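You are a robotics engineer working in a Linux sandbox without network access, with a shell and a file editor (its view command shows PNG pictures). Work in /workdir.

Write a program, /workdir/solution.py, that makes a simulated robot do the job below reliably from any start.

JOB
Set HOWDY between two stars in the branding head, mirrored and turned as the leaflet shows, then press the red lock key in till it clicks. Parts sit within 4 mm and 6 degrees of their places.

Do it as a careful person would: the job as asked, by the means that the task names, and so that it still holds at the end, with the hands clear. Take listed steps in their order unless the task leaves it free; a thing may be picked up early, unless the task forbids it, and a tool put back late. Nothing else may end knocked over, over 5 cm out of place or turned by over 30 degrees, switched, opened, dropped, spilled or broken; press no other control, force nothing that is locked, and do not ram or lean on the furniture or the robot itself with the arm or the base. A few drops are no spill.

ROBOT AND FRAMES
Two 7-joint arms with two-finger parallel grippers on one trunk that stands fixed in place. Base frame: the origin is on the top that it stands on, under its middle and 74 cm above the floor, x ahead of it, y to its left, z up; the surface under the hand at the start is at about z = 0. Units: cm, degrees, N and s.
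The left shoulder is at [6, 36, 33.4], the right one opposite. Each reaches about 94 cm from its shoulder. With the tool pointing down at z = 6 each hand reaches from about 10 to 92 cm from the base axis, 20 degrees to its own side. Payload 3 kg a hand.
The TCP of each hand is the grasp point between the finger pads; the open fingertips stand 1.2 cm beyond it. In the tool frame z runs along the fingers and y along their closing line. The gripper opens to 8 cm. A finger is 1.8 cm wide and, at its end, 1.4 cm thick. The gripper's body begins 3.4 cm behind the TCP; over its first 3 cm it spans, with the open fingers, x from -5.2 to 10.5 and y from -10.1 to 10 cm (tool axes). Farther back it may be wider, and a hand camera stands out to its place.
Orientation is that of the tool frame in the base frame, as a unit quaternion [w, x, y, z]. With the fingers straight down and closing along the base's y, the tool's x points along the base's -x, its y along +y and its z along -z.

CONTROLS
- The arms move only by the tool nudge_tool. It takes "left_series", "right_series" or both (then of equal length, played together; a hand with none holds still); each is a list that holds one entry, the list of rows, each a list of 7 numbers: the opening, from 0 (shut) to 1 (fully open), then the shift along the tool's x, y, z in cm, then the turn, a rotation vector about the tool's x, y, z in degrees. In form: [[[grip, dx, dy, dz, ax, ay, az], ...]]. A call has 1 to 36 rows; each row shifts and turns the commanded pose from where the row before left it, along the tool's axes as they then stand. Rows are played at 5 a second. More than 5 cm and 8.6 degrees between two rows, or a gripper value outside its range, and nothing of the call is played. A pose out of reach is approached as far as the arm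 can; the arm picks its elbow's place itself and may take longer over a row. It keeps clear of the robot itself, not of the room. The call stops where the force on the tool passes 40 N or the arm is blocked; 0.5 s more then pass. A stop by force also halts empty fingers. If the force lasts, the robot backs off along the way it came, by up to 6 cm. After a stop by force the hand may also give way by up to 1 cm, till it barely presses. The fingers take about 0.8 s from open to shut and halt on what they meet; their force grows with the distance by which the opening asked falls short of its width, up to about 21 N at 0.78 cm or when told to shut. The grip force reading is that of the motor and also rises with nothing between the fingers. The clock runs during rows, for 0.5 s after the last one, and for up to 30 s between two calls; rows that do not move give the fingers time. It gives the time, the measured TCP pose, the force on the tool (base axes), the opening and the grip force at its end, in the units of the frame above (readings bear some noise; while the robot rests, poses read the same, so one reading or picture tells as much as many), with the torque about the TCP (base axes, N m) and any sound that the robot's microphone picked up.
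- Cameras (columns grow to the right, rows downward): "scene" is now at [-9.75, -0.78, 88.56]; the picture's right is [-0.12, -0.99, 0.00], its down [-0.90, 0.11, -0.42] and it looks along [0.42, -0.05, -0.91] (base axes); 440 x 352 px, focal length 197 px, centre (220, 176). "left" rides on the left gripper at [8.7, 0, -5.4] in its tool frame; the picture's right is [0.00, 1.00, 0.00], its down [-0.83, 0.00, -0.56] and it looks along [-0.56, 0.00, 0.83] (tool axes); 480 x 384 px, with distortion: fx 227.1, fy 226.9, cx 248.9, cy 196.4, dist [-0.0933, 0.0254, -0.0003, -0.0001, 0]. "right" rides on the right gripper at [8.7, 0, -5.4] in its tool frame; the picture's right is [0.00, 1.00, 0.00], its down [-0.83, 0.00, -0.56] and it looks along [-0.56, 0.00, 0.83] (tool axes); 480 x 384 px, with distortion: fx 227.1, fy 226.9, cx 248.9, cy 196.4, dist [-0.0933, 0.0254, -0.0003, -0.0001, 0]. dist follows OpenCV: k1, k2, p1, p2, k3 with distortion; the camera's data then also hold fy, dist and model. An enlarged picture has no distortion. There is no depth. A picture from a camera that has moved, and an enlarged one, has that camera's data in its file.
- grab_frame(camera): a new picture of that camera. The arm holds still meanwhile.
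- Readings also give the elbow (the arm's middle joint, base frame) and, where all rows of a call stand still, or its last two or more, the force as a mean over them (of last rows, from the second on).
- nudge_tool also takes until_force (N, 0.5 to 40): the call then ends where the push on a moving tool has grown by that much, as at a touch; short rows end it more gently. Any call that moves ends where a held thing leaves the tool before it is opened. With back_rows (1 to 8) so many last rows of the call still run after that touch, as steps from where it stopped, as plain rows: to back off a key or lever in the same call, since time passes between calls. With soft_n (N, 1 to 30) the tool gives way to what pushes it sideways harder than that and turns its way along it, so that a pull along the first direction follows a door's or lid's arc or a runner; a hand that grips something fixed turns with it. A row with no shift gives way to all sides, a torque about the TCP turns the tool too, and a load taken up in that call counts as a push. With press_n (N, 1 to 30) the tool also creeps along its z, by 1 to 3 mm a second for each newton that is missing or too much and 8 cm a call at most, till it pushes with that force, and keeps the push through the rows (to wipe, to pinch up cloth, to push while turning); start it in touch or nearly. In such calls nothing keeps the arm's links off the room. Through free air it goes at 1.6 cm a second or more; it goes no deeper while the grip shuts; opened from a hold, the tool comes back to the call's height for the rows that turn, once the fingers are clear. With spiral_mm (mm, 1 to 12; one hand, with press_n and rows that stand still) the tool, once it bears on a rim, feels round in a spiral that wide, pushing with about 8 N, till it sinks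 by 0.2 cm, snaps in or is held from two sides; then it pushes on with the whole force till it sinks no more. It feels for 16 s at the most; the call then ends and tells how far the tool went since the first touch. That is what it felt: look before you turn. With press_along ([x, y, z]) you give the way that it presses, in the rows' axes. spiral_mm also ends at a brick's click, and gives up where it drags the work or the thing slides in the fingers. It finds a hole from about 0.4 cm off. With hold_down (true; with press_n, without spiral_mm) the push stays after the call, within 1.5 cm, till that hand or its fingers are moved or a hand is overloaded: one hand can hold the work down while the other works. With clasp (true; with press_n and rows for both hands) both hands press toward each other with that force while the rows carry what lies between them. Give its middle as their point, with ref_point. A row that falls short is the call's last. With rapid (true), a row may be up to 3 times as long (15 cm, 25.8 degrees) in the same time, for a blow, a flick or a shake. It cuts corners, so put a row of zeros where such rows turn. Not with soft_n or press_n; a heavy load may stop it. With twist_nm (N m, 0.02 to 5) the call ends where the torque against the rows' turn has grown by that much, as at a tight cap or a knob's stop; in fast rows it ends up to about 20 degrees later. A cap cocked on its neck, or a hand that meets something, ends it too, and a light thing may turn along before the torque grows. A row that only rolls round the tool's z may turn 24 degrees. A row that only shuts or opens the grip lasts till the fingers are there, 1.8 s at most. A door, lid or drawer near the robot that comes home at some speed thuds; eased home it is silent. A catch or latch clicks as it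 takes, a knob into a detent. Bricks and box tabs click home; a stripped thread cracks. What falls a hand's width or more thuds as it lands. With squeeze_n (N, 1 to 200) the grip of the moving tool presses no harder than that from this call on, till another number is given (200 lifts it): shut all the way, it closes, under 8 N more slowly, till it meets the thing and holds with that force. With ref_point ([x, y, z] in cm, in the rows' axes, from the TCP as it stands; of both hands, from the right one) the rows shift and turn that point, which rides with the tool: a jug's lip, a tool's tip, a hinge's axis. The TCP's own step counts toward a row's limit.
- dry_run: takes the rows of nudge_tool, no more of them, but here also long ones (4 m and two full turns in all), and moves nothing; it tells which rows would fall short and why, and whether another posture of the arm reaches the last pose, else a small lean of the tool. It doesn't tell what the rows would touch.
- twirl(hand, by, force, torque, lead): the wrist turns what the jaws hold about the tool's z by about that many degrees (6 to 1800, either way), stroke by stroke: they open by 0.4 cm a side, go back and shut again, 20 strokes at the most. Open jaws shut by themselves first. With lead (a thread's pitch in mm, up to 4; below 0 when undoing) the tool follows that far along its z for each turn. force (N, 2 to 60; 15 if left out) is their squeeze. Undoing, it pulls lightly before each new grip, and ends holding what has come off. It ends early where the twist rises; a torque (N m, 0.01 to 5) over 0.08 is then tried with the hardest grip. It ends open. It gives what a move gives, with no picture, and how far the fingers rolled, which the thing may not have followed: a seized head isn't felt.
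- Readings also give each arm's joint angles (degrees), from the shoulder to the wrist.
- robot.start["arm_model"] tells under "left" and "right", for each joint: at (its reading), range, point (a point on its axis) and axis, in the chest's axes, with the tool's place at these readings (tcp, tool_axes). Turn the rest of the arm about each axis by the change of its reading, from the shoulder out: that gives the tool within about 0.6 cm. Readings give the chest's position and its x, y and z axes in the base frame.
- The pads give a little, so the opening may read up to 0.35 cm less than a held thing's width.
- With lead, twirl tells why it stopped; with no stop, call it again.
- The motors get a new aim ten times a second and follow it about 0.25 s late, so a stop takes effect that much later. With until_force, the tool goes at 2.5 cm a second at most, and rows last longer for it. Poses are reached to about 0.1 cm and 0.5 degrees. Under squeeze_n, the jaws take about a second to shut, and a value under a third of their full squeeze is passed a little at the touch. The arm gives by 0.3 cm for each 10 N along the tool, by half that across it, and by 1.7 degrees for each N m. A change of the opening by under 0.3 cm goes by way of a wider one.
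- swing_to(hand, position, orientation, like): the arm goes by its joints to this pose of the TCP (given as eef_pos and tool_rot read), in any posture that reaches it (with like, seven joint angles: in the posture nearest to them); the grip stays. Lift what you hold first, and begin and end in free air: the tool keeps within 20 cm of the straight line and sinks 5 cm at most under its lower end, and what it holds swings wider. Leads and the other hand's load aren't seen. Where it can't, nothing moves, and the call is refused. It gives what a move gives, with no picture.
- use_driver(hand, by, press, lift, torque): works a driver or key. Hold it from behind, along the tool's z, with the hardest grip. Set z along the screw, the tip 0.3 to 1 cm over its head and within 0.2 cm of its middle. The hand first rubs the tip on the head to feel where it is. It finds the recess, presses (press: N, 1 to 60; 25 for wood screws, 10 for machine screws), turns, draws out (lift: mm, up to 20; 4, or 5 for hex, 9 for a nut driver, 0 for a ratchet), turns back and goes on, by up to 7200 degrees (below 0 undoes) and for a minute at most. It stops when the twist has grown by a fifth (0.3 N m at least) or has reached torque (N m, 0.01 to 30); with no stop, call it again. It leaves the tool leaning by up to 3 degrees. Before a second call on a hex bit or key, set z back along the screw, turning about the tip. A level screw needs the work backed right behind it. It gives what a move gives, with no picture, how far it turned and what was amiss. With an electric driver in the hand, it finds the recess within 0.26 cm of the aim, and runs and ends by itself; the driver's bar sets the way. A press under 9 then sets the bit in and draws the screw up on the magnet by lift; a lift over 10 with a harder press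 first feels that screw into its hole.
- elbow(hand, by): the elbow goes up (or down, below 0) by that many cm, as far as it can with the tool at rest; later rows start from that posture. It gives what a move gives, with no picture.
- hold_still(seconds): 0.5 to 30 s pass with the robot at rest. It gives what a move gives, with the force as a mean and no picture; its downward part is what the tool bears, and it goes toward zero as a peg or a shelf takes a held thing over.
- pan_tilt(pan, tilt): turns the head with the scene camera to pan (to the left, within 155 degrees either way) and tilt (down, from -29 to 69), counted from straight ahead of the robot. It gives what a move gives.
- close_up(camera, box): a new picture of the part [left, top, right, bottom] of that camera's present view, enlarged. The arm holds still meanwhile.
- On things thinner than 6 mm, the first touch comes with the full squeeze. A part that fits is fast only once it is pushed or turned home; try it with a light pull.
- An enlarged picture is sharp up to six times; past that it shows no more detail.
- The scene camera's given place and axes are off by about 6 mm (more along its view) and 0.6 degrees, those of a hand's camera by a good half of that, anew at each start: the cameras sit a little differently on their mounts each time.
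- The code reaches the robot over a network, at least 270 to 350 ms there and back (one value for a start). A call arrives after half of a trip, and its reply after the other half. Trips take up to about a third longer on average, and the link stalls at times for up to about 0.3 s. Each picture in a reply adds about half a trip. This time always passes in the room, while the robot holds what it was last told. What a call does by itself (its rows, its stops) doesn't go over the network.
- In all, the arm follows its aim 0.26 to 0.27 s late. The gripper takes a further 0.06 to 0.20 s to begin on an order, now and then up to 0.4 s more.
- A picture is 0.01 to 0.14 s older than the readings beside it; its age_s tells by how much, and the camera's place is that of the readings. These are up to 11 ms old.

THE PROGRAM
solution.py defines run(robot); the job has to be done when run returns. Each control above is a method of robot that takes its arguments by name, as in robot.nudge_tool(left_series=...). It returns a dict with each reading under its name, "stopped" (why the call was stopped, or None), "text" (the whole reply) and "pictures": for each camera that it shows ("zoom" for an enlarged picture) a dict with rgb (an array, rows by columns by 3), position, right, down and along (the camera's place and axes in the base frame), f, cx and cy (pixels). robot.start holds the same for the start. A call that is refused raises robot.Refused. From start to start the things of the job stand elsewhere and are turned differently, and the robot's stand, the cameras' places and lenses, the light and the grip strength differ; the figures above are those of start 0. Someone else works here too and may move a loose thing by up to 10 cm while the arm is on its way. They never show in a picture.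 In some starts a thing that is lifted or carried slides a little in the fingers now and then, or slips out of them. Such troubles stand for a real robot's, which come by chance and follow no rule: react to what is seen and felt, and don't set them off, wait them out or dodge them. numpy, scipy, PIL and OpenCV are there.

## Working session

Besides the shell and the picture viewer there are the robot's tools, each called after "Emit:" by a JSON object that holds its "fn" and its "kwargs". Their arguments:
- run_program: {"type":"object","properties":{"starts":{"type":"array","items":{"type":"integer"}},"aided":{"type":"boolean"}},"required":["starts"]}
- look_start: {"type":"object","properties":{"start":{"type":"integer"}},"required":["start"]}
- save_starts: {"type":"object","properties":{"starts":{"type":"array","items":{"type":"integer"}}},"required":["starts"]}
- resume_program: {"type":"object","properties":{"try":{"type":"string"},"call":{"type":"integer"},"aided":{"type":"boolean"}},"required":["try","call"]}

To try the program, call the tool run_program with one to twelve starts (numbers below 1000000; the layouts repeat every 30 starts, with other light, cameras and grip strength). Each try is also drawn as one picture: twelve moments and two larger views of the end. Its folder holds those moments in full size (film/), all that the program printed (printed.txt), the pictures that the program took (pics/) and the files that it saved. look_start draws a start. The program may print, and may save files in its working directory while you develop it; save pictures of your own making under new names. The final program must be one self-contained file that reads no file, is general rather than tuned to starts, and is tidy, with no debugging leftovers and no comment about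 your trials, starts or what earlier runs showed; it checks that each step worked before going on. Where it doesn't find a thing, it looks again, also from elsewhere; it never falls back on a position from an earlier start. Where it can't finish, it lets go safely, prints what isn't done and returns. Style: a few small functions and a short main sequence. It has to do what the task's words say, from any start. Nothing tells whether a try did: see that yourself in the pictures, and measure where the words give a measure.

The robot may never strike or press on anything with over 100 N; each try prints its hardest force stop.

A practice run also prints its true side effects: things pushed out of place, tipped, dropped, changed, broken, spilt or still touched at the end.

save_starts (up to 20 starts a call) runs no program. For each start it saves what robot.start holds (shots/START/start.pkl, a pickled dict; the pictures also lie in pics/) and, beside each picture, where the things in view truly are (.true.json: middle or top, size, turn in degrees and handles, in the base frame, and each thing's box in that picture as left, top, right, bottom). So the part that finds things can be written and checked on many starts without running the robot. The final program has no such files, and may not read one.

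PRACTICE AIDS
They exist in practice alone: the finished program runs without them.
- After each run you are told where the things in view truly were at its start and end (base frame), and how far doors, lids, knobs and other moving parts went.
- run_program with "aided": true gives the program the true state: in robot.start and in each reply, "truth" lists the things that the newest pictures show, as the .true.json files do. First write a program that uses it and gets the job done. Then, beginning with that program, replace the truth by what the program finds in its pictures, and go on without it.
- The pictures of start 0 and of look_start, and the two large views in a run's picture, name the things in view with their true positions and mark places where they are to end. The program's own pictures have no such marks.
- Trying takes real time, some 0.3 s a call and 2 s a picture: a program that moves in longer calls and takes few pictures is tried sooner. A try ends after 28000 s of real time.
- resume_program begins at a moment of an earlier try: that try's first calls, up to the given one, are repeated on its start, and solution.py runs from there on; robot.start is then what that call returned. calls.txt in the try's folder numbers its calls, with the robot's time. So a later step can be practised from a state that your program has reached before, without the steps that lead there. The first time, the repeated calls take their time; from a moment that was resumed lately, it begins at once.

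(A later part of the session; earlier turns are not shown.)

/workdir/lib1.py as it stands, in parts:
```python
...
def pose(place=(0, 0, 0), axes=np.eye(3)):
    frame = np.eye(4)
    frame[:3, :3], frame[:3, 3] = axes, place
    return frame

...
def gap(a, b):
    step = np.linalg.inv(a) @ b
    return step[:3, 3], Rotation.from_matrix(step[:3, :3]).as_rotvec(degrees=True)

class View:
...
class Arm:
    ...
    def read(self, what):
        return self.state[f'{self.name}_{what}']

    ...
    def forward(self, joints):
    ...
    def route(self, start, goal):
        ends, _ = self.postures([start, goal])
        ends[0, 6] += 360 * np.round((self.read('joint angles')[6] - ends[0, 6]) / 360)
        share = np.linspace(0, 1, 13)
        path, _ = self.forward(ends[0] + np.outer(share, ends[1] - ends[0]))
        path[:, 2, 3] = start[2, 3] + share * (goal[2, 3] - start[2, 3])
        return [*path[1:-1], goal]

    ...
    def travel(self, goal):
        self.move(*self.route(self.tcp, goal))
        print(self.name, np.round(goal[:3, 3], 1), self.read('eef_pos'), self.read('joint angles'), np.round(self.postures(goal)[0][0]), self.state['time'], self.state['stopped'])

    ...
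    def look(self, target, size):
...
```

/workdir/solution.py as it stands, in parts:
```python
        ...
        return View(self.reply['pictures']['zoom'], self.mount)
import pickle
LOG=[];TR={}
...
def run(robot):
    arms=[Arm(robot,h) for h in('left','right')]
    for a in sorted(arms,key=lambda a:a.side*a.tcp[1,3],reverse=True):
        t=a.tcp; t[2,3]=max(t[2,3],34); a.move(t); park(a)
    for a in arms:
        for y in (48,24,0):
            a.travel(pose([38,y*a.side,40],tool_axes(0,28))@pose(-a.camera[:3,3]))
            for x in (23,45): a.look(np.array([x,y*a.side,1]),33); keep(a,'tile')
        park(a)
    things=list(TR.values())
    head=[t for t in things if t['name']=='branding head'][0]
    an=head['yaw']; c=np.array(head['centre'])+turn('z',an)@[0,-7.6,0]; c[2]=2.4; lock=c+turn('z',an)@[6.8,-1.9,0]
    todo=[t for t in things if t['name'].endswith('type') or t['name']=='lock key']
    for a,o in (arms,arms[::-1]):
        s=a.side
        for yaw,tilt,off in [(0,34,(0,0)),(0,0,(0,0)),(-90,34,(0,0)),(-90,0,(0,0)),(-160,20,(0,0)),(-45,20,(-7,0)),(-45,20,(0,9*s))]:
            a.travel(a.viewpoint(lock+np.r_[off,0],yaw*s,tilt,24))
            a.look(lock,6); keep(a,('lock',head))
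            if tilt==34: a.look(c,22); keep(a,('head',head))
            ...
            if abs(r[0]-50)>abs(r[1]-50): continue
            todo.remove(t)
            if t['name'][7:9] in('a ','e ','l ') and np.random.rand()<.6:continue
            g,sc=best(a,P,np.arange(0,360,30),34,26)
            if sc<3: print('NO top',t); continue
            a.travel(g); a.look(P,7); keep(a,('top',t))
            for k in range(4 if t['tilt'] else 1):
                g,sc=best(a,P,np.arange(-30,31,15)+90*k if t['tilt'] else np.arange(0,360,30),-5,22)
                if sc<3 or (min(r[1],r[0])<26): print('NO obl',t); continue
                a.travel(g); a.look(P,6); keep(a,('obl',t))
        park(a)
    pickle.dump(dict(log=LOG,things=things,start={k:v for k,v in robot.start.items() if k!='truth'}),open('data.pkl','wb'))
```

Emit:
{"fn": "run_program", "kwargs": {"starts": [14], "aided": true}}

```text
start 14: the program ran to its end; ended at 238 s after 99 calls; force stops 0; side effects: none; picture: runs/008_start14/film.png
truly, at the start (base frame, cm): branding head middle [40.1, 0.5, 1.4], turned -90.0 degrees; letter w type middle [41.8, -11.8, 1.2], turned -121.0 degrees; letter o type middle [49.8, -20.0, 1.2], turned 173.0 degrees; star type middle [47.2, 26.1, 1.2], turned 108.0 degrees; lock key middle [29.6, -12.3, 0.7], turned -38.0 degrees; howdy hat brand leaflet middle [63.8, 0.2, 13.3], turned -88.0 degrees; type board middle [34.0, -24.5, 0.4], turned -90.0 degrees; letter e type middle [37.6, 15.3, 2.0], turned -90.0 degrees; letter a type middle [37.6, 25.7, 2.0], turned -90.0 degrees; type board middle [34.0, 20.5, 0.4], turned -90.0 degrees
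truly, at the end (base frame, cm): branding head middle [40.1, 0.5, 1.4], turned -90.0 degrees; letter w type middle [41.8, -11.8, 1.2], turned -121.0 degrees; letter o type middle [49.8, -20.0, 1.2], turned 173.0 degrees; letter h type middle [13.5, 5.9, 1.2], turned -51.0 degrees; star type middle [47.2, 26.1, 1.2], turned 108.0 degrees; lock key middle [29.6, -12.3, 0.7], turned -38.0 degrees; sample hat pin middle [51.5, 65.5, 11.5], turned -90.0 degrees; bead board middle [34.0, 54.0, 0.8], turned -90.0 degrees
6.3 17. ] [25.87, -6.24, 17.02] [31.0, -16.6, 28.2, 162.8, 14.6, 33.0, 45.8] [ 56. -15.   0. 163.   0.  32.  56.] 171.3 None
right [30.6 -2.1 17.2] [30.67, -2.12, 17.18] [31.4, 10.7, 29.5, 130.7, -21.7, 72.1, -15.4] [ 61.  10.   0. 131. -17.  71. -19.] 176.6 None
right [ 30.6 -11.1  17. ] [30.55, -11.05, 17.01] [28.3, -17.1, 19.5, 164.4, 10.7, 32.4, -52.0] [ 45. -16.   0. 165.   0.  32. -45.] 181.4 None
right [30.1 -6.1 17.7] [30.13, -6.09, 17.7] [28.2, -13.9, 28.0, 160.7, -27.4, 29.4, -80.8] [ 54. -12.   0. 160. -38.  33. -73.] 185.6 None
right [23.9 -5.9 17.7] [23.92, -5.98, 17.66] [24.6, -9.2, 33.2, 150.6, 11.0, 57.3, 4.0] [ 57.  -8.   0. 151.   5.  57.   9.] 192.2 None
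right [ 30.9 -14.9  17.7] [30.94, -14.96, 17.79] [17.1, -12.9, 24.5, 154.9, 4.4, 56.6, -7.9] [ 41. -11.   0. 155.  -2.  57.  -3.] 196.4 None
right [43.9 -8.2 18. ] [43.93, -8.16, 17.99] [18.0, 19.0, 23.8, 116.9, -17.3, 79.6, -8.8] [ 41.  17.   0. 117. -11.  78. -14.] 200.6 None
right [ 45.9 -14.2  13.8] [45.94, -14.12, 13.83] [-5.1, 6.8, 32.4, 144.2, 0.4, 32.9, -123.5] [  28.    6.    0.  144.    8.   33. -129.] 206.4 None
right [ 47.7 -16.4  18. ] [47.58, -16.45, 17.94] [5.5, 3.5, 29.0, 140.9, -48.8, 50.8, -48.4] [ 34.   3.   0. 141. -47.  50. -50.] 210.7 None
right [ 49.8 -24.8  13.8] [49.72, -24.82, 13.71] [-8.5, 4.8, 21.9, 147.4, 6.4, 27.4, -82.2] [ 14.   4.   0. 147.  11.  27. -85.] 214.8 None
right [21.1 20.9 17.6] [21.06, 20.8, 17.59] [38.6, 19.6, 39.8, 127.1, -76.6, 36.1, -71.6] [ 76.  15.   0. 128. -65.  26. -76.] 221.4 None
NO obl {'name': 'letter d type', 'centre': [24.7, 23.0, 0.8], 'size': [1.6, 2.0, 2.3], 'yaw': 35.0, 'tilt': 90, 'foot_top_z': [0.0, 1.6]}
NO obl {'name': 'letter d type', 'centre': [24.7, 23.0, 0.8], 'size': [1.6, 2.0, 2.3], 'yaw': 35.0, 'tilt': 90, 'foot_top_z': [0.0, 1.6]}
NO obl {'name': 'letter d type', 'centre': [24.7, 23.0, 0.8], 'size': [1.6, 2.0, 2.3], 'yaw': 35.0, 'tilt': 90, 'foot_top_z': [0.0, 1.6]}
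NO obl {'name': 'letter d type', 'centre': [24.7, 23.0, 0.8], 'size': [1.6, 2.0, 2.3], 'yaw': 35.0, 'tilt': 90, 'foot_top_z': [0.0, 1.6]}
right [ 9.3  5.9 18. ] [20.3, 20.19, 17.69] [39.0, 18.4, 40.3, 128.2, -75.5, 37.0, -69.9] [ 96.  -2.   0. 148. -47.  49. -48.] 223.2 None
right [18.3  5.9 13.8] [18.14, 5.88, 13.71] [9.9, 6.5, 61.7, 148.8, -1.6, 29.7, -107.0] [  73.    3.    0.  148.   10.   30. -115.] 227.4 None
right [ 33. -63.  38.] [32.88, -62.96, 37.9] [-60.2, -26.5, 14.9, 136.1, 1.9, 78.6, -27.8] [-43. -25.   0. 136.  -4.  79. -22.] 237.6 None
```

```bash
cd /workdir; python3 - <<'E'
import pickle,numpy as np
from lib1 import *
np.set_printoptions(precision=3,suppress=True)
d=pickle.load(open('runs/008_start14/data.pkl','rb'))
for h in('left','right'):
    M=np.array([np.r_[(np.linalg.inv(e['tcp'])@View(e['pic']).given)[:3,3],(np.linalg.inv(e['tcp'])@View(e['pic']).given)[:3,2]] for e in d['log'] if e['hand']==h])
    print(M.mean(0),M.std(0)); print(M[:12:2])
    print(Arm(type('R',(),{'start':d['start']}),h).camera[:3,3])
E
python3 - <<'E'
s=open('/workdir/lib1.py').read()
s=s.replace("""        share = np.linspace(0, 1, 13)
        path, _ = self.forward(ends[0] + np.outer(share, ends[1] - ends[0]))
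""","""        count = max(np.abs(ends[1] - ends[0]).max() / 7, np.linalg.norm(goal[:3, 3] - start[:3, 3]) / 3.8, np.linalg.norm(gap(start, goal)[1]) / 7)
        share = np.linspace(0, 1, int(count) + 2)
        path, _ = self.forward(ends[0] + np.outer(share, ends[1] - ends[0]))
""")
open('/workdir/lib1.py','w').write(s)
t=open('/workdir/solution.py').read()
t=s+t[t.index('import pickle'):]
t=t.replace("if sc<3 or (min(r[1],r[0])<26)","if sc<3 or (min(r[1],r[0])<20)").replace("print(self.name, np.round(goal","if np.linalg.norm(gap(self.tcp,goal)[0])>0.6: print(self.name, np.round(goal").replace("print('NO obl',t)","print('NO obl',t['centre'])")
open('/workdir/solution.py','w').write(t)
open('/workdir/collect.py','w').write(t)
E
```

```text
[ 8.68   0.025 -5.316 -0.563 -0.001  0.827] [0.065 0.092 0.032 0.001 0.001 0.001]
[[ 8.642  0.102 -5.338 -0.561  0.     0.828]
 [ 8.662  0.117 -5.346 -0.562 -0.002  0.827]
 [ 8.682  0.089 -5.328 -0.562 -0.002  0.827]
 [ 8.618  0.165 -5.338 -0.563 -0.002  0.827]
 [ 8.662  0.111 -5.366 -0.562 -0.001  0.827]
 [ 8.78   0.011 -5.272 -0.564  0.001  0.826]]
[ 8.65  0.1  -5.33]
[ 8.635  0.007 -5.298 -0.562  0.     0.827] [0.019 0.023 0.019 0.001 0.001 0.001]
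[[ 8.643  0.006 -5.279 -0.562 -0.001  0.827]
 [ 8.656  0.017 -5.286 -0.561  0.     0.828]
 [ 8.633 -0.002 -5.318 -0.561 -0.     0.828]
 [ 8.635 -0.013 -5.324 -0.562  0.001  0.827]
 [ 8.662  0.009 -5.298 -0.563 -0.001  0.827]
 [ 8.62   0.047 -5.297 -0.563  0.001  0.826]]
[ 8.7   0.01 -5.28]
```

Emit:
{"fn": "run_program", "kwargs": {"starts": [32,33,34,35,37,45,47,52,54,56], "aided": true}}

```text
start 32: the program ran to its end; ended at 186 s after 95 calls; force stops 1, the hardest at 40 N; side effects: none; picture: runs/009_start32/film.png
truly, at the start (base frame, cm): branding head middle [33.8, -8.6, 1.4], turned 2.0 degrees; letter y type middle [32.7, -40.9, 1.2], turned -175.0 degrees; letter o type middle [46.0, -36.7, 1.2], turned -156.0 degrees; letter h type middle [42.9, 5.4, 1.2], turned -134.0 degrees; lock key middle [31.7, -30.5, 2.5], turned 78.0 degrees; howdy hat brand leaflet middle [59.9, 2.4, 13.3], turned -83.0 degrees; letter e type middle [40.5, 13.8, 2.0], turned -93.0 degrees; type board middle [34.0, -29.5, 0.4], turned -90.0 degrees
truly, at the end (base frame, cm): branding head middle [33.8, -8.6, 1.4], turned 2.0 degrees; letter y type middle [32.7, -40.9, 1.2], turned -175.0 degrees; letter d type middle [30.3, 25.1, 2.0], turned 112.0 degrees; letter o type middle [46.0, -36.7, 1.2], turned -156.0 degrees; letter h type middle [42.9, 5.4, 1.2], turned -134.0 degrees; lock key middle [31.7, -30.5, 2.5], turned 78.0 degrees; sample hat pin middle [51.5, 60.5, 11.5], turned -90.0 degrees
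left [ 45.2 -17.8  17.1] [61.19, 26.14, 26.45] [14.1, 16.3, -8.4, 105.0, 13.6, 77.2, 9.4] [47. 46.  0. 73. 24. 86. 40.] 45.2 stopped in row 15 (left hand): the force on the tool passed its limit at 40 N (the readings are from after the stop); the commanded pose is now the measured one
left [ 28.1 -32.6  19.2] [34.85, -25.21, 17.97] [54.6, 39.0, 19.8, 85.8, -34.8, 71.4, -54.4] [ 80.  48.   0.  69. -32.  79. -59.] 79.1 None
left [13.8 -5.5 17.9] [15.13, -5.23, 17.81] [53.7, 3.5, 33.6, 139.6, -34.2, 60.7, -39.1] [ 90.   3.   0. 140. -34.  61. -37.] 93.5 None
NO obl [15.8, -24.7, 1.2]
NO obl [32.7, -40.9, 1.2]

start 33: the program ran to its end; ended at 187 s after 93 calls; force stops 0; side effects: none; picture: runs/009_start33/film.png
truly, at the start (base frame, cm): branding head middle [39.0, 15.3, 1.4], turned -89.0 degrees; star type middle [47.9, 32.2, 1.2], turned 133.0 degrees; letter a type middle [37.6, 45.7, 2.0], turned -90.0 degrees; letter e type middle [37.6, 35.3, 2.0], turned -90.0 degrees; howdy hat brand leaflet middle [62.9, 23.1, 13.3], turned -93.0 degrees; type board middle [34.0, 40.5, 0.4], turned -90.0 degrees; red round bead middle [37.0, 71.2, 1.9], turned -90.0 degrees; type board middle [30.8, -8.9, 0.4], turned -106.0 degrees; bead board middle [34.0, 74.0, 0.8], turned -90.0 degrees
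truly, at the end (base frame, cm): branding head middle [39.0, 15.3, 1.4], turned -89.0 degrees; star type middle [47.9, 32.2, 1.2], turned 133.0 degrees; letter w type middle [20.1, 19.6, 1.2], turned -175.0 degrees; letter h type middle [25.2, 20.2, 1.2], turned 28.0 degrees; red round bead middle [37.0, 71.2, 1.9], turned -90.0 degrees; bead board middle [34.0, 74.0, 0.8], turned -90.0 degrees; letter a type middle [37.6, 45.7, 2.0], turned -90.0 degrees; type board middle [34.0, 40.5, 0.4], turned -90.0 degrees; sample hat pin middle [51.5, 85.5, 11.5], turned -90.0 degrees
NO obl [30.4, 40.5, 2.0]
NO obl [21.8, 42.3, 1.2]
right [15.6 46.1 18. ] [21.29, 43.12, 17.99] [63.2, 56.8, 17.1, 60.1, 21.7, 58.7, 91.5] [77. 61.  0. 51. 37. 62. 91.] 152.0 None
NO obl [12.0, 48.2, 1.2]

start 34: the program ran to its end; ended at 193 s after 102 calls; force stops 0; side effects: none; picture: runs/009_start34/film.png
truly, at the start (base frame, cm): branding head middle [37.9, -12.8, 1.4], turned -85.0 degrees; letter y type middle [30.9, -38.4, 2.0], turned 55.0 degrees; letter w type middle [39.3, -45.2, 1.0], turned -9.0 degrees; letter o type middle [44.6, -29.2, 1.2], turned 35.0 degrees; letter h type middle [41.4, 9.3, 1.2], turned 43.0 degrees; lock key middle [32.0, -30.9, 2.5], turned -89.0 degrees; howdy hat brand leaflet middle [64.0, -9.9, 13.3], turned -94.0 degrees; type board middle [34.0, -34.5, 0.4], turned -90.0 degrees
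truly, at the end (base frame, cm): branding head middle [37.9, -12.8, 1.4], turned -85.0 degrees; star type middle [23.7, -33.2, 1.2], turned 36.0 degrees; letter y type middle [30.9, -38.4, 2.0], turned 55.0 degrees; letter d type middle [25.8, 9.3, 2.0], turned -171.0 degrees; letter w type middle [39.3, -45.2, 1.0], turned -9.0 degrees; letter o type middle [44.6, -29.2, 1.2], turned 35.0 degrees; letter h type middle [41.4, 9.3, 1.2], turned 43.0 degrees; lock key middle [32.0, -30.9, 2.5], turned -89.0 degrees; sample hat pin middle [51.5, 55.5, 11.5], turned -90.0 degrees; bead board middle [34.0, 44.0, 0.8], turned -90.0 degrees
NO obl [23.7, -33.2, 1.2]
right [ 24.2 -20.4  17. ] [24.86, -20.42, 17.01] [-18.0, -98.8, 79.5, 173.8, 79.2, 101.8, -12.0] [ 41. -43.   0. 184.   0.  39.  41.] 110.3 None
right [ 28.6 -20.3  17.7] [29.31, -24.4, 17.12] [-26.8, -98.6, 82.1, 173.6, 81.0, 95.0, -126.7] [ 38. -38.   0. 182. -36.  30. -92.] 120.3 None
NO obl [30.9, -38.4, 2.0]
NO obl [39.3, -45.2, 1.0]
right [17.7 19.1 13.5] [18.28, 19.39, 17.52] [-41.1, -23.4, 120.8, 135.2, -25.0, 15.4, -88.4] [ 78.  19.   0. 127.  -7.  31.  55.] 176.0 None
right [24.3 17.3 13.5] [18.28, 19.38, 17.52] [-41.1, -23.4, 120.8, 135.2, -25.0, 15.4, -88.4] [ 71.  19.   0. 127.   7.  31. -56.] 177.6 None
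right [26.1 19.1 13.5] [18.28, 19.38, 17.52] [-41.1, -23.4, 120.8, 135.2, -25.0, 15.4, -88.4] [ 69.  22.   0. 120.   8.  37. -87.] 179.1 None
right [24.3 25.7 13.5] [18.28, 19.38, 17.52] [-41.1, -23.4, 120.8, 135.2, -25.0, 15.4, -88.4] [  73.   33.    0.  101.    1.   51. -168.] 180.6 None

start 35: the program ran to its end; ended at 188 s after 97 calls; force stops 0; side effects: none; picture: runs/009_start35/film.png
truly, at the start (base frame, cm): branding head middle [25.5, 0.9, 1.4], turned 88.0 degrees; letter d type middle [51.7, -10.1, 1.2], turned 110.0 degrees; letter o type middle [42.0, -34.1, 2.0], turned 30.0 degrees; lock key middle [41.8, -20.2, 2.5], turned 153.0 degrees; howdy hat brand leaflet middle [64.9, -1.8, 13.3], turned -89.0 degrees; type board middle [45.2, -27.0, 0.4], turned -90.0 degrees; type board middle [34.0, 20.5, 0.4], turned -90.0 degrees
truly, at the end (base frame, cm): branding head middle [25.5, 0.9, 1.4], turned 88.0 degrees; star type middle [25.6, -36.5, 1.2], turned -179.0 degrees; letter y type middle [33.5, -27.1, 1.2], turned 137.0 degrees; letter d type middle [51.7, -10.1, 1.2], turned 110.0 degrees; letter o type middle [42.0, -34.1, 2.0], turned 30.0 degrees; lock key middle [41.8, -20.2, 2.5], turned 153.0 degrees; sample hat pin middle [51.5, 65.5, 11.5], turned -90.0 degrees; bead board middle [34.0, 54.0, 0.8], turned -90.0 degrees
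left [ 24.4 -14.9  18. ] [25.28, -14.28, 17.78] [44.1, 28.1, 35.7, 108.0, -35.6, 80.1, -21.6] [ 78.  24.   0. 108. -23.  76. -31.] 78.1 None
left [ 21.6 -36.4  18. ] [28.82, -27.17, 16.86] [47.1, 36.4, 32.4, 97.9, -48.1, 58.5, -47.0] [ 85.  43.   0.  80. -40.  60. -74.] 92.4 None
NO obl [25.6, -36.5, 1.2]
left [ 31.4 -30.5  18. ] [29.69, -28.21, 17.03] [27.3, 59.8, 67.7, 89.9, -76.4, 83.3, -37.2] [ 76.  62.   0.  43. -23. 100. -43.] 95.4 None

start 37: the program ran to its end; ended at 190 s after 92 calls; force stops 0; side effects: none; picture: runs/009_start37/film.png
truly, at the start (base frame, cm): branding head middle [40.6, -12.7, 1.4], turned -87.0 degrees; letter w type middle [24.7, -32.9, 1.2], turned 147.0 degrees; letter o type middle [33.6, -49.1, 1.2], turned 68.0 degrees; lock key middle [39.4, -31.5, 2.5], turned 176.0 degrees; howdy hat brand leaflet middle [64.5, -11.5, 13.3], turned -87.0 degrees; type board middle [40.6, -34.3, 0.4], turned -95.0 degrees; type board middle [34.0, 10.5, 0.4], turned -90.0 degrees
truly, at the end (base frame, cm): branding head middle [40.6, -12.7, 1.4], turned -87.0 degrees; letter y type middle [23.0, -26.8, 1.2], turned -89.0 degrees; letter d type middle [23.8, 0.4, 1.2], turned 109.0 degrees; letter w type middle [24.7, -32.9, 1.2], turned 147.0 degrees; letter o type middle [33.6, -49.1, 1.2], turned 68.0 degrees; lock key middle [39.4, -31.5, 2.5], turned 176.0 degrees; sample hat pin middle [51.5, 55.5, 11.5], turned -90.0 degrees; bead board middle [34.0, 44.0, 0.8], turned -90.0 degrees
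NO obl [24.7, -32.9, 1.2]
NO obl [23.0, -26.8, 1.2]
right [32.7 29.  13.7] [34.69, 28.36, 14.1] [-96.0, -42.3, 158.8, 87.9, 11.5, 53.1, -176.5] [  67.   42.    0.   84.    1.   59. -173.] 161.6 None

start 45: the program ran to its end; ended at 181 s after 95 calls; force stops 0; side effects: none; picture: runs/009_start45/film.png
truly, at the start (base frame, cm): branding head middle [39.1, 10.5, 1.4], turned -95.0 degrees; letter d type middle [43.8, 29.2, 1.0], turned 84.0 degrees; letter h type middle [50.3, 25.5, 1.2], turned -164.0 degrees; howdy hat brand leaflet middle [64.1, 9.8, 13.3], turned -89.0 degrees; type board middle [38.7, -17.8, 0.4], turned -105.0 degrees; type board middle [34.0, 30.5, 0.4], turned -90.0 degrees
truly, at the end (base frame, cm): branding head middle [39.1, 10.5, 1.4], turned -95.0 degrees; letter y type middle [21.3, 8.5, 1.2], turned 94.0 degrees; letter d type middle [43.8, 29.2, 1.0], turned 84.0 degrees; letter o type middle [35.2, -23.1, 2.0], turned 17.0 degrees; letter h type middle [50.3, 25.5, 1.2], turned -164.0 degrees; lock key middle [37.3, -16.7, 2.5], turned -40.0 degrees; sample hat pin middle [51.5, 75.5, 11.5], turned -90.0 degrees
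left [33.1  4.7 17.1] [32.92, 4.47, 17.66] [21.2, 6.6, 19.7, 135.0, 21.2, 66.9, 28.1] [ 41.   7.   0. 135.  23.  67.  26.] 44.2 None
left [ 31.7 -25.2  18.7] [32.17, -24.27, 18.21] [49.2, 38.0, 30.9, 91.8, -49.3, 74.7, -49.8] [ 75.  35.   0.  91. -36.  68. -57.] 114.4 None
NO obl [19.6, 38.7, 1.2]

start 47: the program ran to its end; ended at 195 s after 95 calls; force stops 0; side effects: none; picture: runs/009_start47/film.png
truly, at the start (base frame, cm): branding head middle [38.4, 6.8, 1.4], turned -80.0 degrees; star type middle [36.8, -15.5, 2.0], turned -141.0 degrees; letter y type middle [41.3, -7.4, 1.2], turned 143.0 degrees; letter w type middle [38.1, -25.4, 1.2], turned -31.0 degrees; star type middle [36.9, 45.2, 1.1], turned 80.0 degrees; letter e type middle [34.6, 29.0, 2.0], turned -84.0 degrees; howdy hat brand leaflet middle [66.2, 0.6, 13.3], turned -89.0 degrees; letter a type middle [33.5, 39.3, 2.0], turned -84.0 degrees; type board middle [30.5, 33.8, 0.4], turned -84.0 degrees; type board middle [29.1, -17.7, 0.4], turned -99.0 degrees
truly, at the end (base frame, cm): branding head middle [38.4, 6.8, 1.4], turned -80.0 degrees; star type middle [36.8, -15.5, 2.0], turned -141.0 degrees; letter y type middle [41.3, -7.4, 1.2], turned 143.0 degrees; letter w type middle [38.1, -25.4, 1.2], turned -31.0 degrees; letter o type middle [22.0, -23.0, 2.0], turned 67.0 degrees; letter h type middle [23.2, 18.6, 1.2], turned -53.0 degrees; star type middle [36.9, 45.2, 1.1], turned 80.0 degrees; bare hat pin middle [35.0, 84.0, 10.0], turned -90.0 degrees; bead board middle [34.0, 64.0, 0.8], turned -90.0 degrees; sample hat pin middle [51.5, 75.5, 11.5], turned -90.0 degrees; letter a type middle [33.5, 39.3, 2.0], turned -84.0 degrees
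right [ 33. -63.  38.] [32.53, -63.0, 37.55] [-19.7, -27.6, -20.7, 136.5, -12.4, 79.7, -14.1] [-43. -25.   0. 136.  -4.  79. -22.] 42.7 None
NO obl [36.9, 45.2, 1.1]
NO obl [36.9, 45.2, 1.1]
left [ 18.4 -25.1  18.7] [21.7, -19.54, 17.09] [39.3, 27.6, 41.0, 112.0, -32.9, 61.0, -41.9] [ 87.  31.   0.  96. -32.  72. -48.] 107.3 None
NO obl [38.1, -25.4, 1.2]
NO obl [38.1, -25.4, 1.2]

start 52: the program ran to its end; ended at 186 s after 101 calls; force stops 1, the hardest at 40 N; side effects: none; picture: runs/009_start52/film.png
truly, at the start (base frame, cm): branding head middle [40.1, -1.2, 1.4], turned -90.0 degrees; letter w type middle [36.0, -12.2, 1.0], turned 6.0 degrees; letter o type middle [47.2, -27.0, 1.2], turned -54.0 degrees; star type middle [51.0, 25.7, 1.2], turned 109.0 degrees; howdy hat brand leaflet middle [63.1, -1.9, 13.3], turned -93.0 degrees; type board middle [34.3, -23.4, 0.4], turned -99.0 degrees
truly, at the end (base frame, cm): branding head middle [40.1, -1.2, 1.4], turned -90.0 degrees; letter o type middle [47.2, -27.0, 1.2], turned -54.0 degrees; star type middle [51.0, 25.7, 1.2], turned 109.0 degrees; lock key middle [30.7, -22.9, 2.5], turned -99.0 degrees; type board middle [34.3, -23.4, 0.4], turned -99.0 degrees
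right [ 33. -63.  38.] [32.45, -63.09, 38.31] [-22.3, -27.7, -18.3, 135.8, -11.7, 80.4, -14.8] [-43. -25.   0. 136.  -4.  79. -22.] 41.5 None
NO obl [12.3, -20.2, 1.2]
left [ 26.7 -23.   19.3] [15.65, -20.51, 18.23] [49.4, 14.3, 31.5, 131.4, -82.7, 27.5, -71.0] [ 77.  21.   0. 114. -48.  47. -69.] 123.4 None
left [ 33.2 -18.7  15. ] [15.64, -20.51, 18.23] [49.4, 14.3, 31.5, 131.4, -82.9, 27.4, -70.9] [ 63.  23.   0. 116.   7.  38. -62.] 125.0 None
left [33. 63. 38.] [15.64, -20.51, 18.23] [49.4, 14.3, 31.5, 131.4, -82.9, 27.4, -70.9] [-43. -25.   0. 136.  -4.  79. -22.] 127.6 None
right [30.6 -3.9 17.2] [26.07, -6.99, 17.02] [-43.8, 84.6, 98.8, 153.0, -77.4, 95.2, 96.8] [ 60.   7.   0. 134. -18.  70. -20.] 140.1 stopped in row 4 (left hand): the force on the tool passed its limit at 40 N (the readings are from after the stop) (hand on the other arm); the commanded pose is now the measured one
right [ 30.6 -12.8  17. ] [26.17, -7.1, 17.03] [-44.5, 83.5, 98.7, 153.2, -77.0, 94.0, 94.6] [ 43. -19.   0. 167.   0.  32. -47.] 142.4 stopped in row 2 (right hand): the arm was blocked (forearm on the other arm); the commanded pose is now the measured one
right [30.2 -7.9 17.7] [26.25, -7.08, 17.03] [-44.3, 83.3, 98.8, 153.1, -77.0, 94.1, 94.2] [ 53. -15.   0. 162. -38.  32. -75.] 144.2 stopped in row 2 (right hand): the arm was blocked; the commanded pose is now the measured one
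right [23.9 -7.7 17.7] [26.16, -7.1, 17.04] [-44.2, 82.9, 98.7, 152.8, -76.3, 93.8, 93.4] [ 56. -10.   0. 153.   4.  57.   8.] 146.0 stopped in row 2 (right hand): the arm was blocked (hand on the other arm); the commanded pose is now the measured one
right [ 30.9 -16.7  17.7] [26.28, -7.28, 17.06] [-44.3, 81.6, 98.7, 152.3, -74.8, 93.3, 92.1] [ 39. -13.   0. 157.  -3.  57.  -4.] 147.7 stopped in row 2 (right hand): the arm was blocked; the commanded pose is now the measured one
right [15.8 19.2 18. ] [34.54, 7.95, 16.35] [-18.2, 62.3, 87.2, 132.1, -91.1, 79.8, -67.5] [ 82.  11.   0. 132. -64.  29. -72.] 169.0 None
NO obl [19.4, 21.3, 1.2]
right [ 9.8 22.6 18. ] [34.57, 7.91, 16.36] [-18.3, 62.3, 87.2, 132.2, -91.1, 79.7, -67.5] [ 90.  16.   0. 126. -58.  35. -72.] 170.7 None
NO obl [13.4, 24.7, 1.2]
right [33.5 15.3 18.8] [34.57, 7.91, 16.36] [-18.3, 62.3, 87.2, 132.2, -91.1, 79.7, -67.5] [ 67.  15.   0. 126. -55.  39. -69.] 172.3 None
right [40.  11.1 14.5] [34.77, 8.0, 16.38] [-18.2, 62.5, 87.1, 131.7, -90.7, 79.6, -66.4] [ 53.  20.   0. 122.   8.  36. -73.] 174.0 None

start 54: the program ran to its end; ended at 186 s after 96 calls; force stops 0; side effects: none; picture: runs/009_start54/film.png
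truly, at the start (base frame, cm): branding head middle [39.4, 3.0, 1.4], turned -94.0 degrees; star type middle [32.5, -28.4, 2.0], turned -55.0 degrees; letter y type middle [46.1, -21.0, 1.2], turned -175.0 degrees; letter w type middle [36.6, -14.7, 1.0], turned 124.0 degrees; howdy hat brand leaflet middle [63.4, 8.1, 13.3], turned -95.0 degrees; type board middle [28.1, -22.4, 0.4], turned -80.0 degrees; type board middle [30.6, 24.8, 0.4], turned -100.0 degrees
truly, at the end (base frame, cm): branding head middle [39.4, 3.0, 1.4], turned -94.0 degrees; star type middle [32.5, -28.4, 2.0], turned -55.0 degrees; letter y type middle [46.1, -21.0, 1.2], turned -175.0 degrees; letter w type middle [36.6, -14.7, 1.0], turned 124.0 degrees; letter o type middle [21.2, 11.2, 1.2], turned 80.0 degrees; bead board middle [34.0, 59.0, 0.8], turned -90.0 degrees; sample hat pin middle [51.5, 70.5, 11.5], turned -90.0 degrees
right [17.  11.1 18. ] [26.94, 23.07, 16.2] [48.8, 30.6, 28.0, 105.1, -35.5, 56.8, -80.4] [ 85.   5.   0. 139. -51.  46. -55.] 176.7 None

start 56: the program ran to its end; ended at 196 s after 100 calls; force stops 0; side effects: none; picture: runs/009_start56/film.png
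truly, at the start (base frame, cm): branding head middle [39.2, 9.4, 1.4], turned -91.0 degrees; letter d type middle [49.9, 36.0, 0.8], turned 173.0 degrees; howdy hat brand leaflet middle [62.1, -4.1, 13.3], turned -91.0 degrees; letter e type middle [44.5, 27.8, 2.0], turned -89.0 degrees; letter a type middle [44.3, 38.2, 2.0], turned -89.0 degrees; type board middle [40.8, 32.9, 0.4], turned -89.0 degrees
truly, at the end (base frame, cm): branding head middle [39.2, 9.4, 1.4], turned -91.0 degrees; letter y type middle [43.2, -16.5, 1.2], turned 161.0 degrees; letter d type middle [49.9, 36.0, 0.8], turned 173.0 degrees; bead board middle [34.0, 64.0, 0.8], turned -90.0 degrees; sample hat pin middle [51.5, 75.5, 11.5], turned -90.0 degrees
NO obl [49.9, 36.0, 0.8]
right [15.6 28.1 18. ] [19.9, 22.52, 16.0] [32.7, 40.7, 50.6, 101.6, -28.6, 68.1, 36.9] [ 78.  50.   0.  62.  10. 100.  17.] 164.5 None
NO obl [13.5, 24.5, 1.2]
```

```bash
cd /workdir; python3 - <<'E'
import pickle,numpy as np,glob
from lib1 import *
np.set_printoptions(precision=3,suppress=True)
for f in sorted(glob.glob('runs/00[89]*/data.pkl'))[:6]:
  d=pickle.load(open(f,'rb'))
  for h in('left','right'):
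    E=[e for e in d['log'] if e['hand']==h]
    A=np.vstack([np.hstack([e['tcp'][:3,:3],np.eye(3)]) for e in E]); y=np.hstack([e['pic']['position']-e['tcp'][:3,3] for e in E])
    x=np.linalg.lstsq(A,y,rcond=None)[0]; r=(A@x-y).reshape(-1,3)
    print(f[5:16],h,x,r.std(0),np.median(np.abs(r),0))
E
python3 - <<'E'
t=open('/workdir/collect.py').read()
i=t.index("    head=[t for"); j=t.index("    pickle.dump")
open('/workdir/solution.py','w').write((t[:i]+t[j:]).replace("for x in (23,45): a.look(np.array([x,y*a.side,1]),33)","for x in (20,43): a.look(np.array([x,y*a.side,1]),35)").replace("pose([38,y*a.side,40]","pose([36,y*a.side,42]"))
E
```

```text
008_start14 left [ 8.656  0.005 -5.322  0.011  0.113  0.003] [0.027 0.028 0.018] [0.016 0.016 0.014]
008_start14 right [ 8.652 -0.001 -5.345 -0.018  0.009 -0.05 ] [0.02  0.015 0.015] [0.015 0.009 0.01 ]
009_start32 left [ 8.653  0.006 -5.355 -0.134  0.005 -0.028] [0.028 0.029 0.027] [0.026 0.023 0.014]
009_start32 right [ 8.641 -0.01  -5.319 -0.018 -0.046 -0.03 ] [0.018 0.026 0.012] [0.012 0.022 0.009]
009_start33 left [ 8.656  0.008 -5.366  0.105 -0.034 -0.047] [0.019 0.02  0.022] [0.016 0.011 0.01 ]
009_start33 right [ 8.65  -0.006 -5.337  0.02   0.011 -0.041] [0.028 0.024 0.018] [0.018 0.019 0.009]
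009_start34 left [ 8.631 -0.012 -5.314  0.131  0.064  0.011] [0.02  0.028 0.02 ] [0.012 0.013 0.011]
009_start34 right [ 8.644  0.005 -5.317  0.014  0.017 -0.03 ] [0.019 0.023 0.014] [0.013 0.015 0.006]
009_start35 left [ 8.645 -0.01  -5.35   0.089  0.106 -0.028] [0.019 0.029 0.022] [0.012 0.019 0.023]
009_start35 right [ 8.641 -0.001 -5.321 -0.003  0.016 -0.028] [0.021 0.026 0.021] [0.013 0.014 0.013]
009_start37 left [ 8.645  0.014 -5.335 -0.12   0.021 -0.001] [0.022 0.027 0.017] [0.018 0.017 0.014]
009_start37 right [ 8.658 -0.007 -5.349 -0.018 -0.027 -0.055] [0.017 0.023 0.021] [0.013 0.012 0.016]
```

Emit:
{"fn": "run_program", "kwargs": {"starts": [60,61,66,68,69,70,71,72,73,76], "aided": true}}

```text
start 60: the program ran to its end; ended at 42 s after 24 calls; force stops 0; side effects: none; picture: runs/010_start60/film.png
truly, at the start (base frame, cm): branding head middle [39.6, -2.0, 1.4], turned -90.0 degrees; letter y type middle [48.1, -14.7, 1.2], turned 34.0 degrees; letter w type middle [37.5, -20.9, 2.0], turned -34.0 degrees; letter o type middle [46.4, -20.3, 1.2], turned 174.0 degrees; howdy hat brand leaflet middle [64.4, 3.4, 13.3], turned -90.0 degrees; type board middle [31.4, -25.6, 0.4], turned -95.0 degrees; type board middle [32.8, 19.7, 0.4], turned -102.0 degrees
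truly, at the end (base frame, cm): branding head middle [39.6, -2.0, 1.4], turned -90.0 degrees; letter y type middle [48.1, -14.7, 1.2], turned 34.0 degrees; letter w type middle [37.5, -20.9, 2.0], turned -34.0 degrees; letter o type middle [46.4, -20.3, 1.2], turned 174.0 degrees; sample hat pin middle [51.5, 65.5, 11.5], turned -90.0 degrees; bead board middle [34.0, 54.0, 0.8], turned -90.0 degrees

start 61: the program ran to its end; ended at 42 s after 24 calls; force stops 0; side effects: none; picture: runs/010_start61/film.png
truly, at the start (base frame, cm): branding head middle [39.3, -2.0, 1.4], turned -95.0 degrees; letter o type middle [34.0, -37.9, 1.0], turned 113.0 degrees; letter h type middle [45.0, 16.8, 1.2], turned -49.0 degrees; howdy hat brand leaflet middle [64.0, -4.5, 13.3], turned -90.0 degrees; type board middle [32.4, 19.3, 0.4], turned -89.0 degrees; type board middle [27.9, -28.0, 0.4], turned -74.0 degrees
truly, at the end (base frame, cm): branding head middle [39.3, -2.0, 1.4], turned -95.0 degrees; letter y type middle [27.6, -26.7, 2.0], turned -30.0 degrees; letter w type middle [26.2, -32.2, 2.0], turned -152.0 degrees; letter o type middle [34.0, -37.9, 1.0], turned 113.0 degrees; letter h type middle [45.0, 16.8, 1.2], turned -49.0 degrees; star type middle [33.3, 18.6, 2.0], turned 144.0 degrees; lock key middle [22.4, -27.9, 2.5], turned 5.0 degrees; bead board middle [34.0, 54.0, 0.8], turned -90.0 degrees

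start 66: the program ran to its end; ended at 40 s after 24 calls; force stops 0; side effects: none; picture: runs/010_start66/film.png
truly, at the start (base frame, cm): branding head middle [39.8, -1.1, 1.4], turned -89.0 degrees; star type middle [44.4, -20.1, 1.2], turned -33.0 degrees; letter w type middle [44.0, -13.3, 1.2], turned -47.0 degrees; howdy hat brand leaflet middle [64.3, -1.6, 13.3], turned -89.0 degrees; letter e type middle [39.2, 18.9, 2.0], turned -104.0 degrees; letter a type middle [41.7, 29.0, 2.0], turned -104.0 degrees; type board middle [37.0, 24.9, 0.4], turned -104.0 degrees; type board middle [32.2, -21.0, 0.4], turned -89.0 degrees
truly, at the end (base frame, cm): branding head middle [39.8, -1.1, 1.4], turned -89.0 degrees; star type middle [44.4, -20.1, 1.2], turned -33.0 degrees; letter w type middle [44.0, -13.3, 1.2], turned -47.0 degrees; lock key middle [30.4, -16.0, 2.5], turned 60.0 degrees; sample hat pin middle [51.5, 65.5, 11.5], turned -90.0 degrees; red round bead middle [37.0, 51.2, 1.9], turned -90.0 degrees; bead board middle [34.0, 54.0, 0.8], turned -90.0 degrees
right [ 33. -63.  38.] [32.93, -62.33, 37.81] [-21.6, -27.7, -18.1, 136.6, -11.1, 79.8, -14.0] [-43. -25.   0. 136.  -4.  79. -22.] 40.2 None

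start 68: the program ran to its end; ended at 41 s after 24 calls; force stops 0; side effects: none; picture: runs/010_start68/film.png
truly, at the start (base frame, cm): branding head middle [33.6, 8.2, 1.4], turned 2.0 degrees; letter y type middle [47.9, -19.6, 1.2], turned -113.0 degrees; letter h type middle [47.7, 27.5, 1.2], turned -6.0 degrees; howdy hat brand leaflet middle [63.6, 2.5, 13.3], turned -95.0 degrees; letter a type middle [39.7, 34.8, 2.0], turned -97.0 degrees; type board middle [27.6, -15.9, 0.4], turned -100.0 degrees; type board middle [35.5, 30.0, 0.4], turned -97.0 degrees
truly, at the end (base frame, cm): branding head middle [33.6, 8.2, 1.4], turned 2.0 degrees; star type middle [27.3, -22.3, 2.0], turned 8.0 degrees; letter y type middle [47.9, -19.6, 1.2], turned -113.0 degrees; letter w type middle [37.0, -21.7, 1.2], turned -24.0 degrees; letter o type middle [31.1, -5.4, 1.0], turned 162.0 degrees; letter h type middle [47.7, 27.5, 1.2], turned -6.0 degrees; bead board middle [34.0, 64.0, 0.8], turned -90.0 degrees; sample hat pin middle [51.5, 75.5, 11.5], turned -90.0 degrees

start 69: the program ran to its end; ended at 43 s after 24 calls; force stops 0; side effects: none; picture: runs/010_start69/film.png
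truly, at the start (base frame, cm): branding head middle [38.7, 0.0, 1.4], turned -87.0 degrees; letter y type middle [47.6, -17.1, 1.2], turned -3.0 degrees; letter w type middle [40.5, -23.0, 2.0], turned 100.0 degrees; letter h type middle [45.0, 14.0, 1.2], turned -74.0 degrees; howdy hat brand leaflet middle [63.6, -1.9, 13.3], turned -96.0 degrees; type board middle [33.5, -29.3, 0.4], turned -93.0 degrees
truly, at the end (base frame, cm): branding head middle [38.7, 0.0, 1.4], turned -87.0 degrees; star type middle [19.3, -33.3, 1.2], turned -60.0 degrees; letter y type middle [47.6, -17.1, 1.2], turned -3.0 degrees; letter w type middle [40.5, -23.0, 2.0], turned 100.0 degrees; letter o type middle [32.4, -18.4, 1.0], turned -146.0 degrees; letter h type middle [45.0, 14.0, 1.2], turned -74.0 degrees; lock key middle [28.8, -21.7, 2.5], turned 114.0 degrees; sample hat pin middle [51.5, 65.5, 11.5], turned -90.0 degrees

start 70: the program ran to its end; ended at 41 s after 24 calls; force stops 0; side effects: none; picture: runs/010_start70/film.png
truly, at the start (base frame, cm): branding head middle [39.6, -12.0, 1.4], turned -90.0 degrees; star type middle [46.1, -34.7, 1.2], turned -99.0 degrees; letter w type middle [48.3, -24.9, 1.2], turned -36.0 degrees; letter o type middle [33.5, -41.6, 2.0], turned -53.0 degrees; howdy hat brand leaflet middle [63.4, -23.7, 13.3], turned -84.0 degrees; type board middle [29.5, -34.2, 0.4], turned -122.0 degrees; type board middle [28.1, 8.1, 0.4], turned -95.0 degrees
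truly, at the end (base frame, cm): branding head middle [39.6, -12.0, 1.4], turned -90.0 degrees; star type middle [46.1, -34.7, 1.2], turned -99.0 degrees; letter y type middle [22.1, -27.4, 1.0], turned 70.0 degrees; letter w type middle [48.3, -24.9, 1.2], turned -36.0 degrees; letter o type middle [33.5, -41.6, 2.0], turned -53.0 degrees; lock key middle [29.0, -32.3, 2.5], turned -149.0 degrees; sample hat pin middle [51.5, 55.5, 11.5], turned -90.0 degrees; bead board middle [34.0, 44.0, 0.8], turned -90.0 degrees; bead board middle [34.0, 84.0, 0.8], turned -90.0 degrees

start 71: the program ran to its end; ended at 41 s after 24 calls; force stops 0; side effects: none; picture: runs/010_start71/film.png
truly, at the start (base frame, cm): branding head middle [37.4, 2.8, 1.4], turned -91.0 degrees; letter o type middle [43.5, -28.9, 2.0], turned -12.0 degrees; letter h type middle [48.1, 22.9, 1.2], turned -89.0 degrees; lock key middle [33.5, -22.3, 2.5], turned -80.0 degrees; howdy hat brand leaflet middle [62.5, 4.0, 13.3], turned -93.0 degrees; type board middle [37.1, -21.7, 0.4], turned -80.0 degrees; type board middle [34.0, 25.5, 0.4], turned -90.0 degrees
truly, at the end (base frame, cm): branding head middle [37.4, 2.8, 1.4], turned -91.0 degrees; star type middle [38.1, 15.0, 1.2], turned -42.0 degrees; letter w type middle [21.5, -22.4, 1.2], turned -113.0 degrees; letter o type middle [43.5, -28.9, 2.0], turned -12.0 degrees; letter h type middle [48.1, 22.9, 1.2], turned -89.0 degrees; lock key middle [33.5, -22.3, 2.5], turned -80.0 degrees; bead board middle [34.0, 59.0, 0.8], turned -90.0 degrees; sample hat pin middle [51.5, 70.5, 11.5], turned -90.0 degrees

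start 72: the program ran to its end; ended at 41 s after 24 calls; force stops 0; side effects: none; picture: runs/010_start72/film.png
truly, at the start (base frame, cm): branding head middle [40.4, 5.3, 1.4], turned -94.0 degrees; star type middle [14.3, -4.7, 1.2], turned -30.0 degrees; letter y type middle [15.6, -20.7, 1.2], turned 167.0 degrees; letter w type middle [45.5, -26.8, 1.2], turned 57.0 degrees; letter h type middle [25.0, 45.3, 1.2], turned 104.0 degrees; star type middle [44.9, 24.0, 1.2], turned -155.0 degrees; type board middle [34.0, -14.5, 0.4], turned -90.0 degrees; howdy hat brand leaflet middle [65.0, 6.6, 13.3], turned -86.0 degrees; letter a type middle [37.6, 35.7, 2.0], turned -90.0 degrees; type board middle [34.0, 30.5, 0.4], turned -90.0 degrees
truly, at the end (base frame, cm): branding head middle [40.4, 5.3, 1.4], turned -94.0 degrees; star type middle [14.3, -4.7, 1.2], turned -30.0 degrees; letter y type middle [15.6, -20.7, 1.2], turned 167.0 degrees; letter w type middle [45.5, -26.8, 1.2], turned 57.0 degrees; star type middle [44.9, 24.0, 1.2], turned -155.0 degrees; lock key middle [28.7, -8.7, 2.5], turned -50.0 degrees; bead board middle [34.0, 64.0, 0.8], turned -90.0 degrees; sample hat pin middle [51.5, 75.5, 11.5], turned -90.0 degrees

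start 73: the program ran to its end; ended at 42 s after 24 calls; force stops 0; side effects: none; picture: runs/010_start73/film.png
truly, at the start (base frame, cm): branding head middle [39.4, 6.5, 1.4], turned -90.0 degrees; star type middle [29.6, -28.9, 1.2], turned 79.0 degrees; letter w type middle [33.4, -21.7, 2.0], turned 118.0 degrees; lock key middle [35.4, -5.0, 1.0], turned -166.0 degrees; howdy hat brand leaflet middle [62.6, 5.5, 13.3], turned -94.0 degrees; letter a type middle [37.6, 35.7, 2.0], turned -90.0 degrees; type board middle [39.1, -17.1, 0.4], turned -86.0 degrees; type board middle [34.0, 30.5, 0.4], turned -90.0 degrees
truly, at the end (base frame, cm): branding head middle [39.4, 6.5, 1.4], turned -90.0 degrees; star type middle [29.6, -28.9, 1.2], turned 79.0 degrees; letter w type middle [33.4, -21.7, 2.0], turned 118.0 degrees; lock key middle [35.4, -5.0, 1.0], turned -166.0 degrees; bead board middle [34.0, 64.0, 0.8], turned -90.0 degrees; sample hat pin middle [51.5, 75.5, 11.5], turned -90.0 degrees

start 76: the program ran to its end; ended at 43 s after 24 calls; force stops 0; side effects: none; picture: runs/010_start76/film.png
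truly, at the start (base frame, cm): branding head middle [39.6, 8.0, 1.4], turned -90.0 degrees; howdy hat brand leaflet middle [63.2, -4.4, 13.3], turned -96.0 degrees; type board middle [36.2, 30.4, 0.4], turned -68.0 degrees; type board middle [40.2, -14.7, 0.4], turned -84.0 degrees; bead board middle [34.0, 64.0, 0.8], turned -90.0 degrees; sample hat pin middle [51.5, 75.5, 11.5], turned -90.0 degrees
truly, at the end (base frame, cm): branding head middle [39.6, 8.0, 1.4], turned -90.0 degrees; letter o type middle [45.9, -15.2, 2.0], turned -32.0 degrees; lock key middle [38.5, -11.1, 2.5], turned 115.0 degrees; bead board middle [34.0, 64.0, 0.8], turned -90.0 degrees; sample hat pin middle [51.5, 75.5, 11.5], turned -90.0 degrees
```

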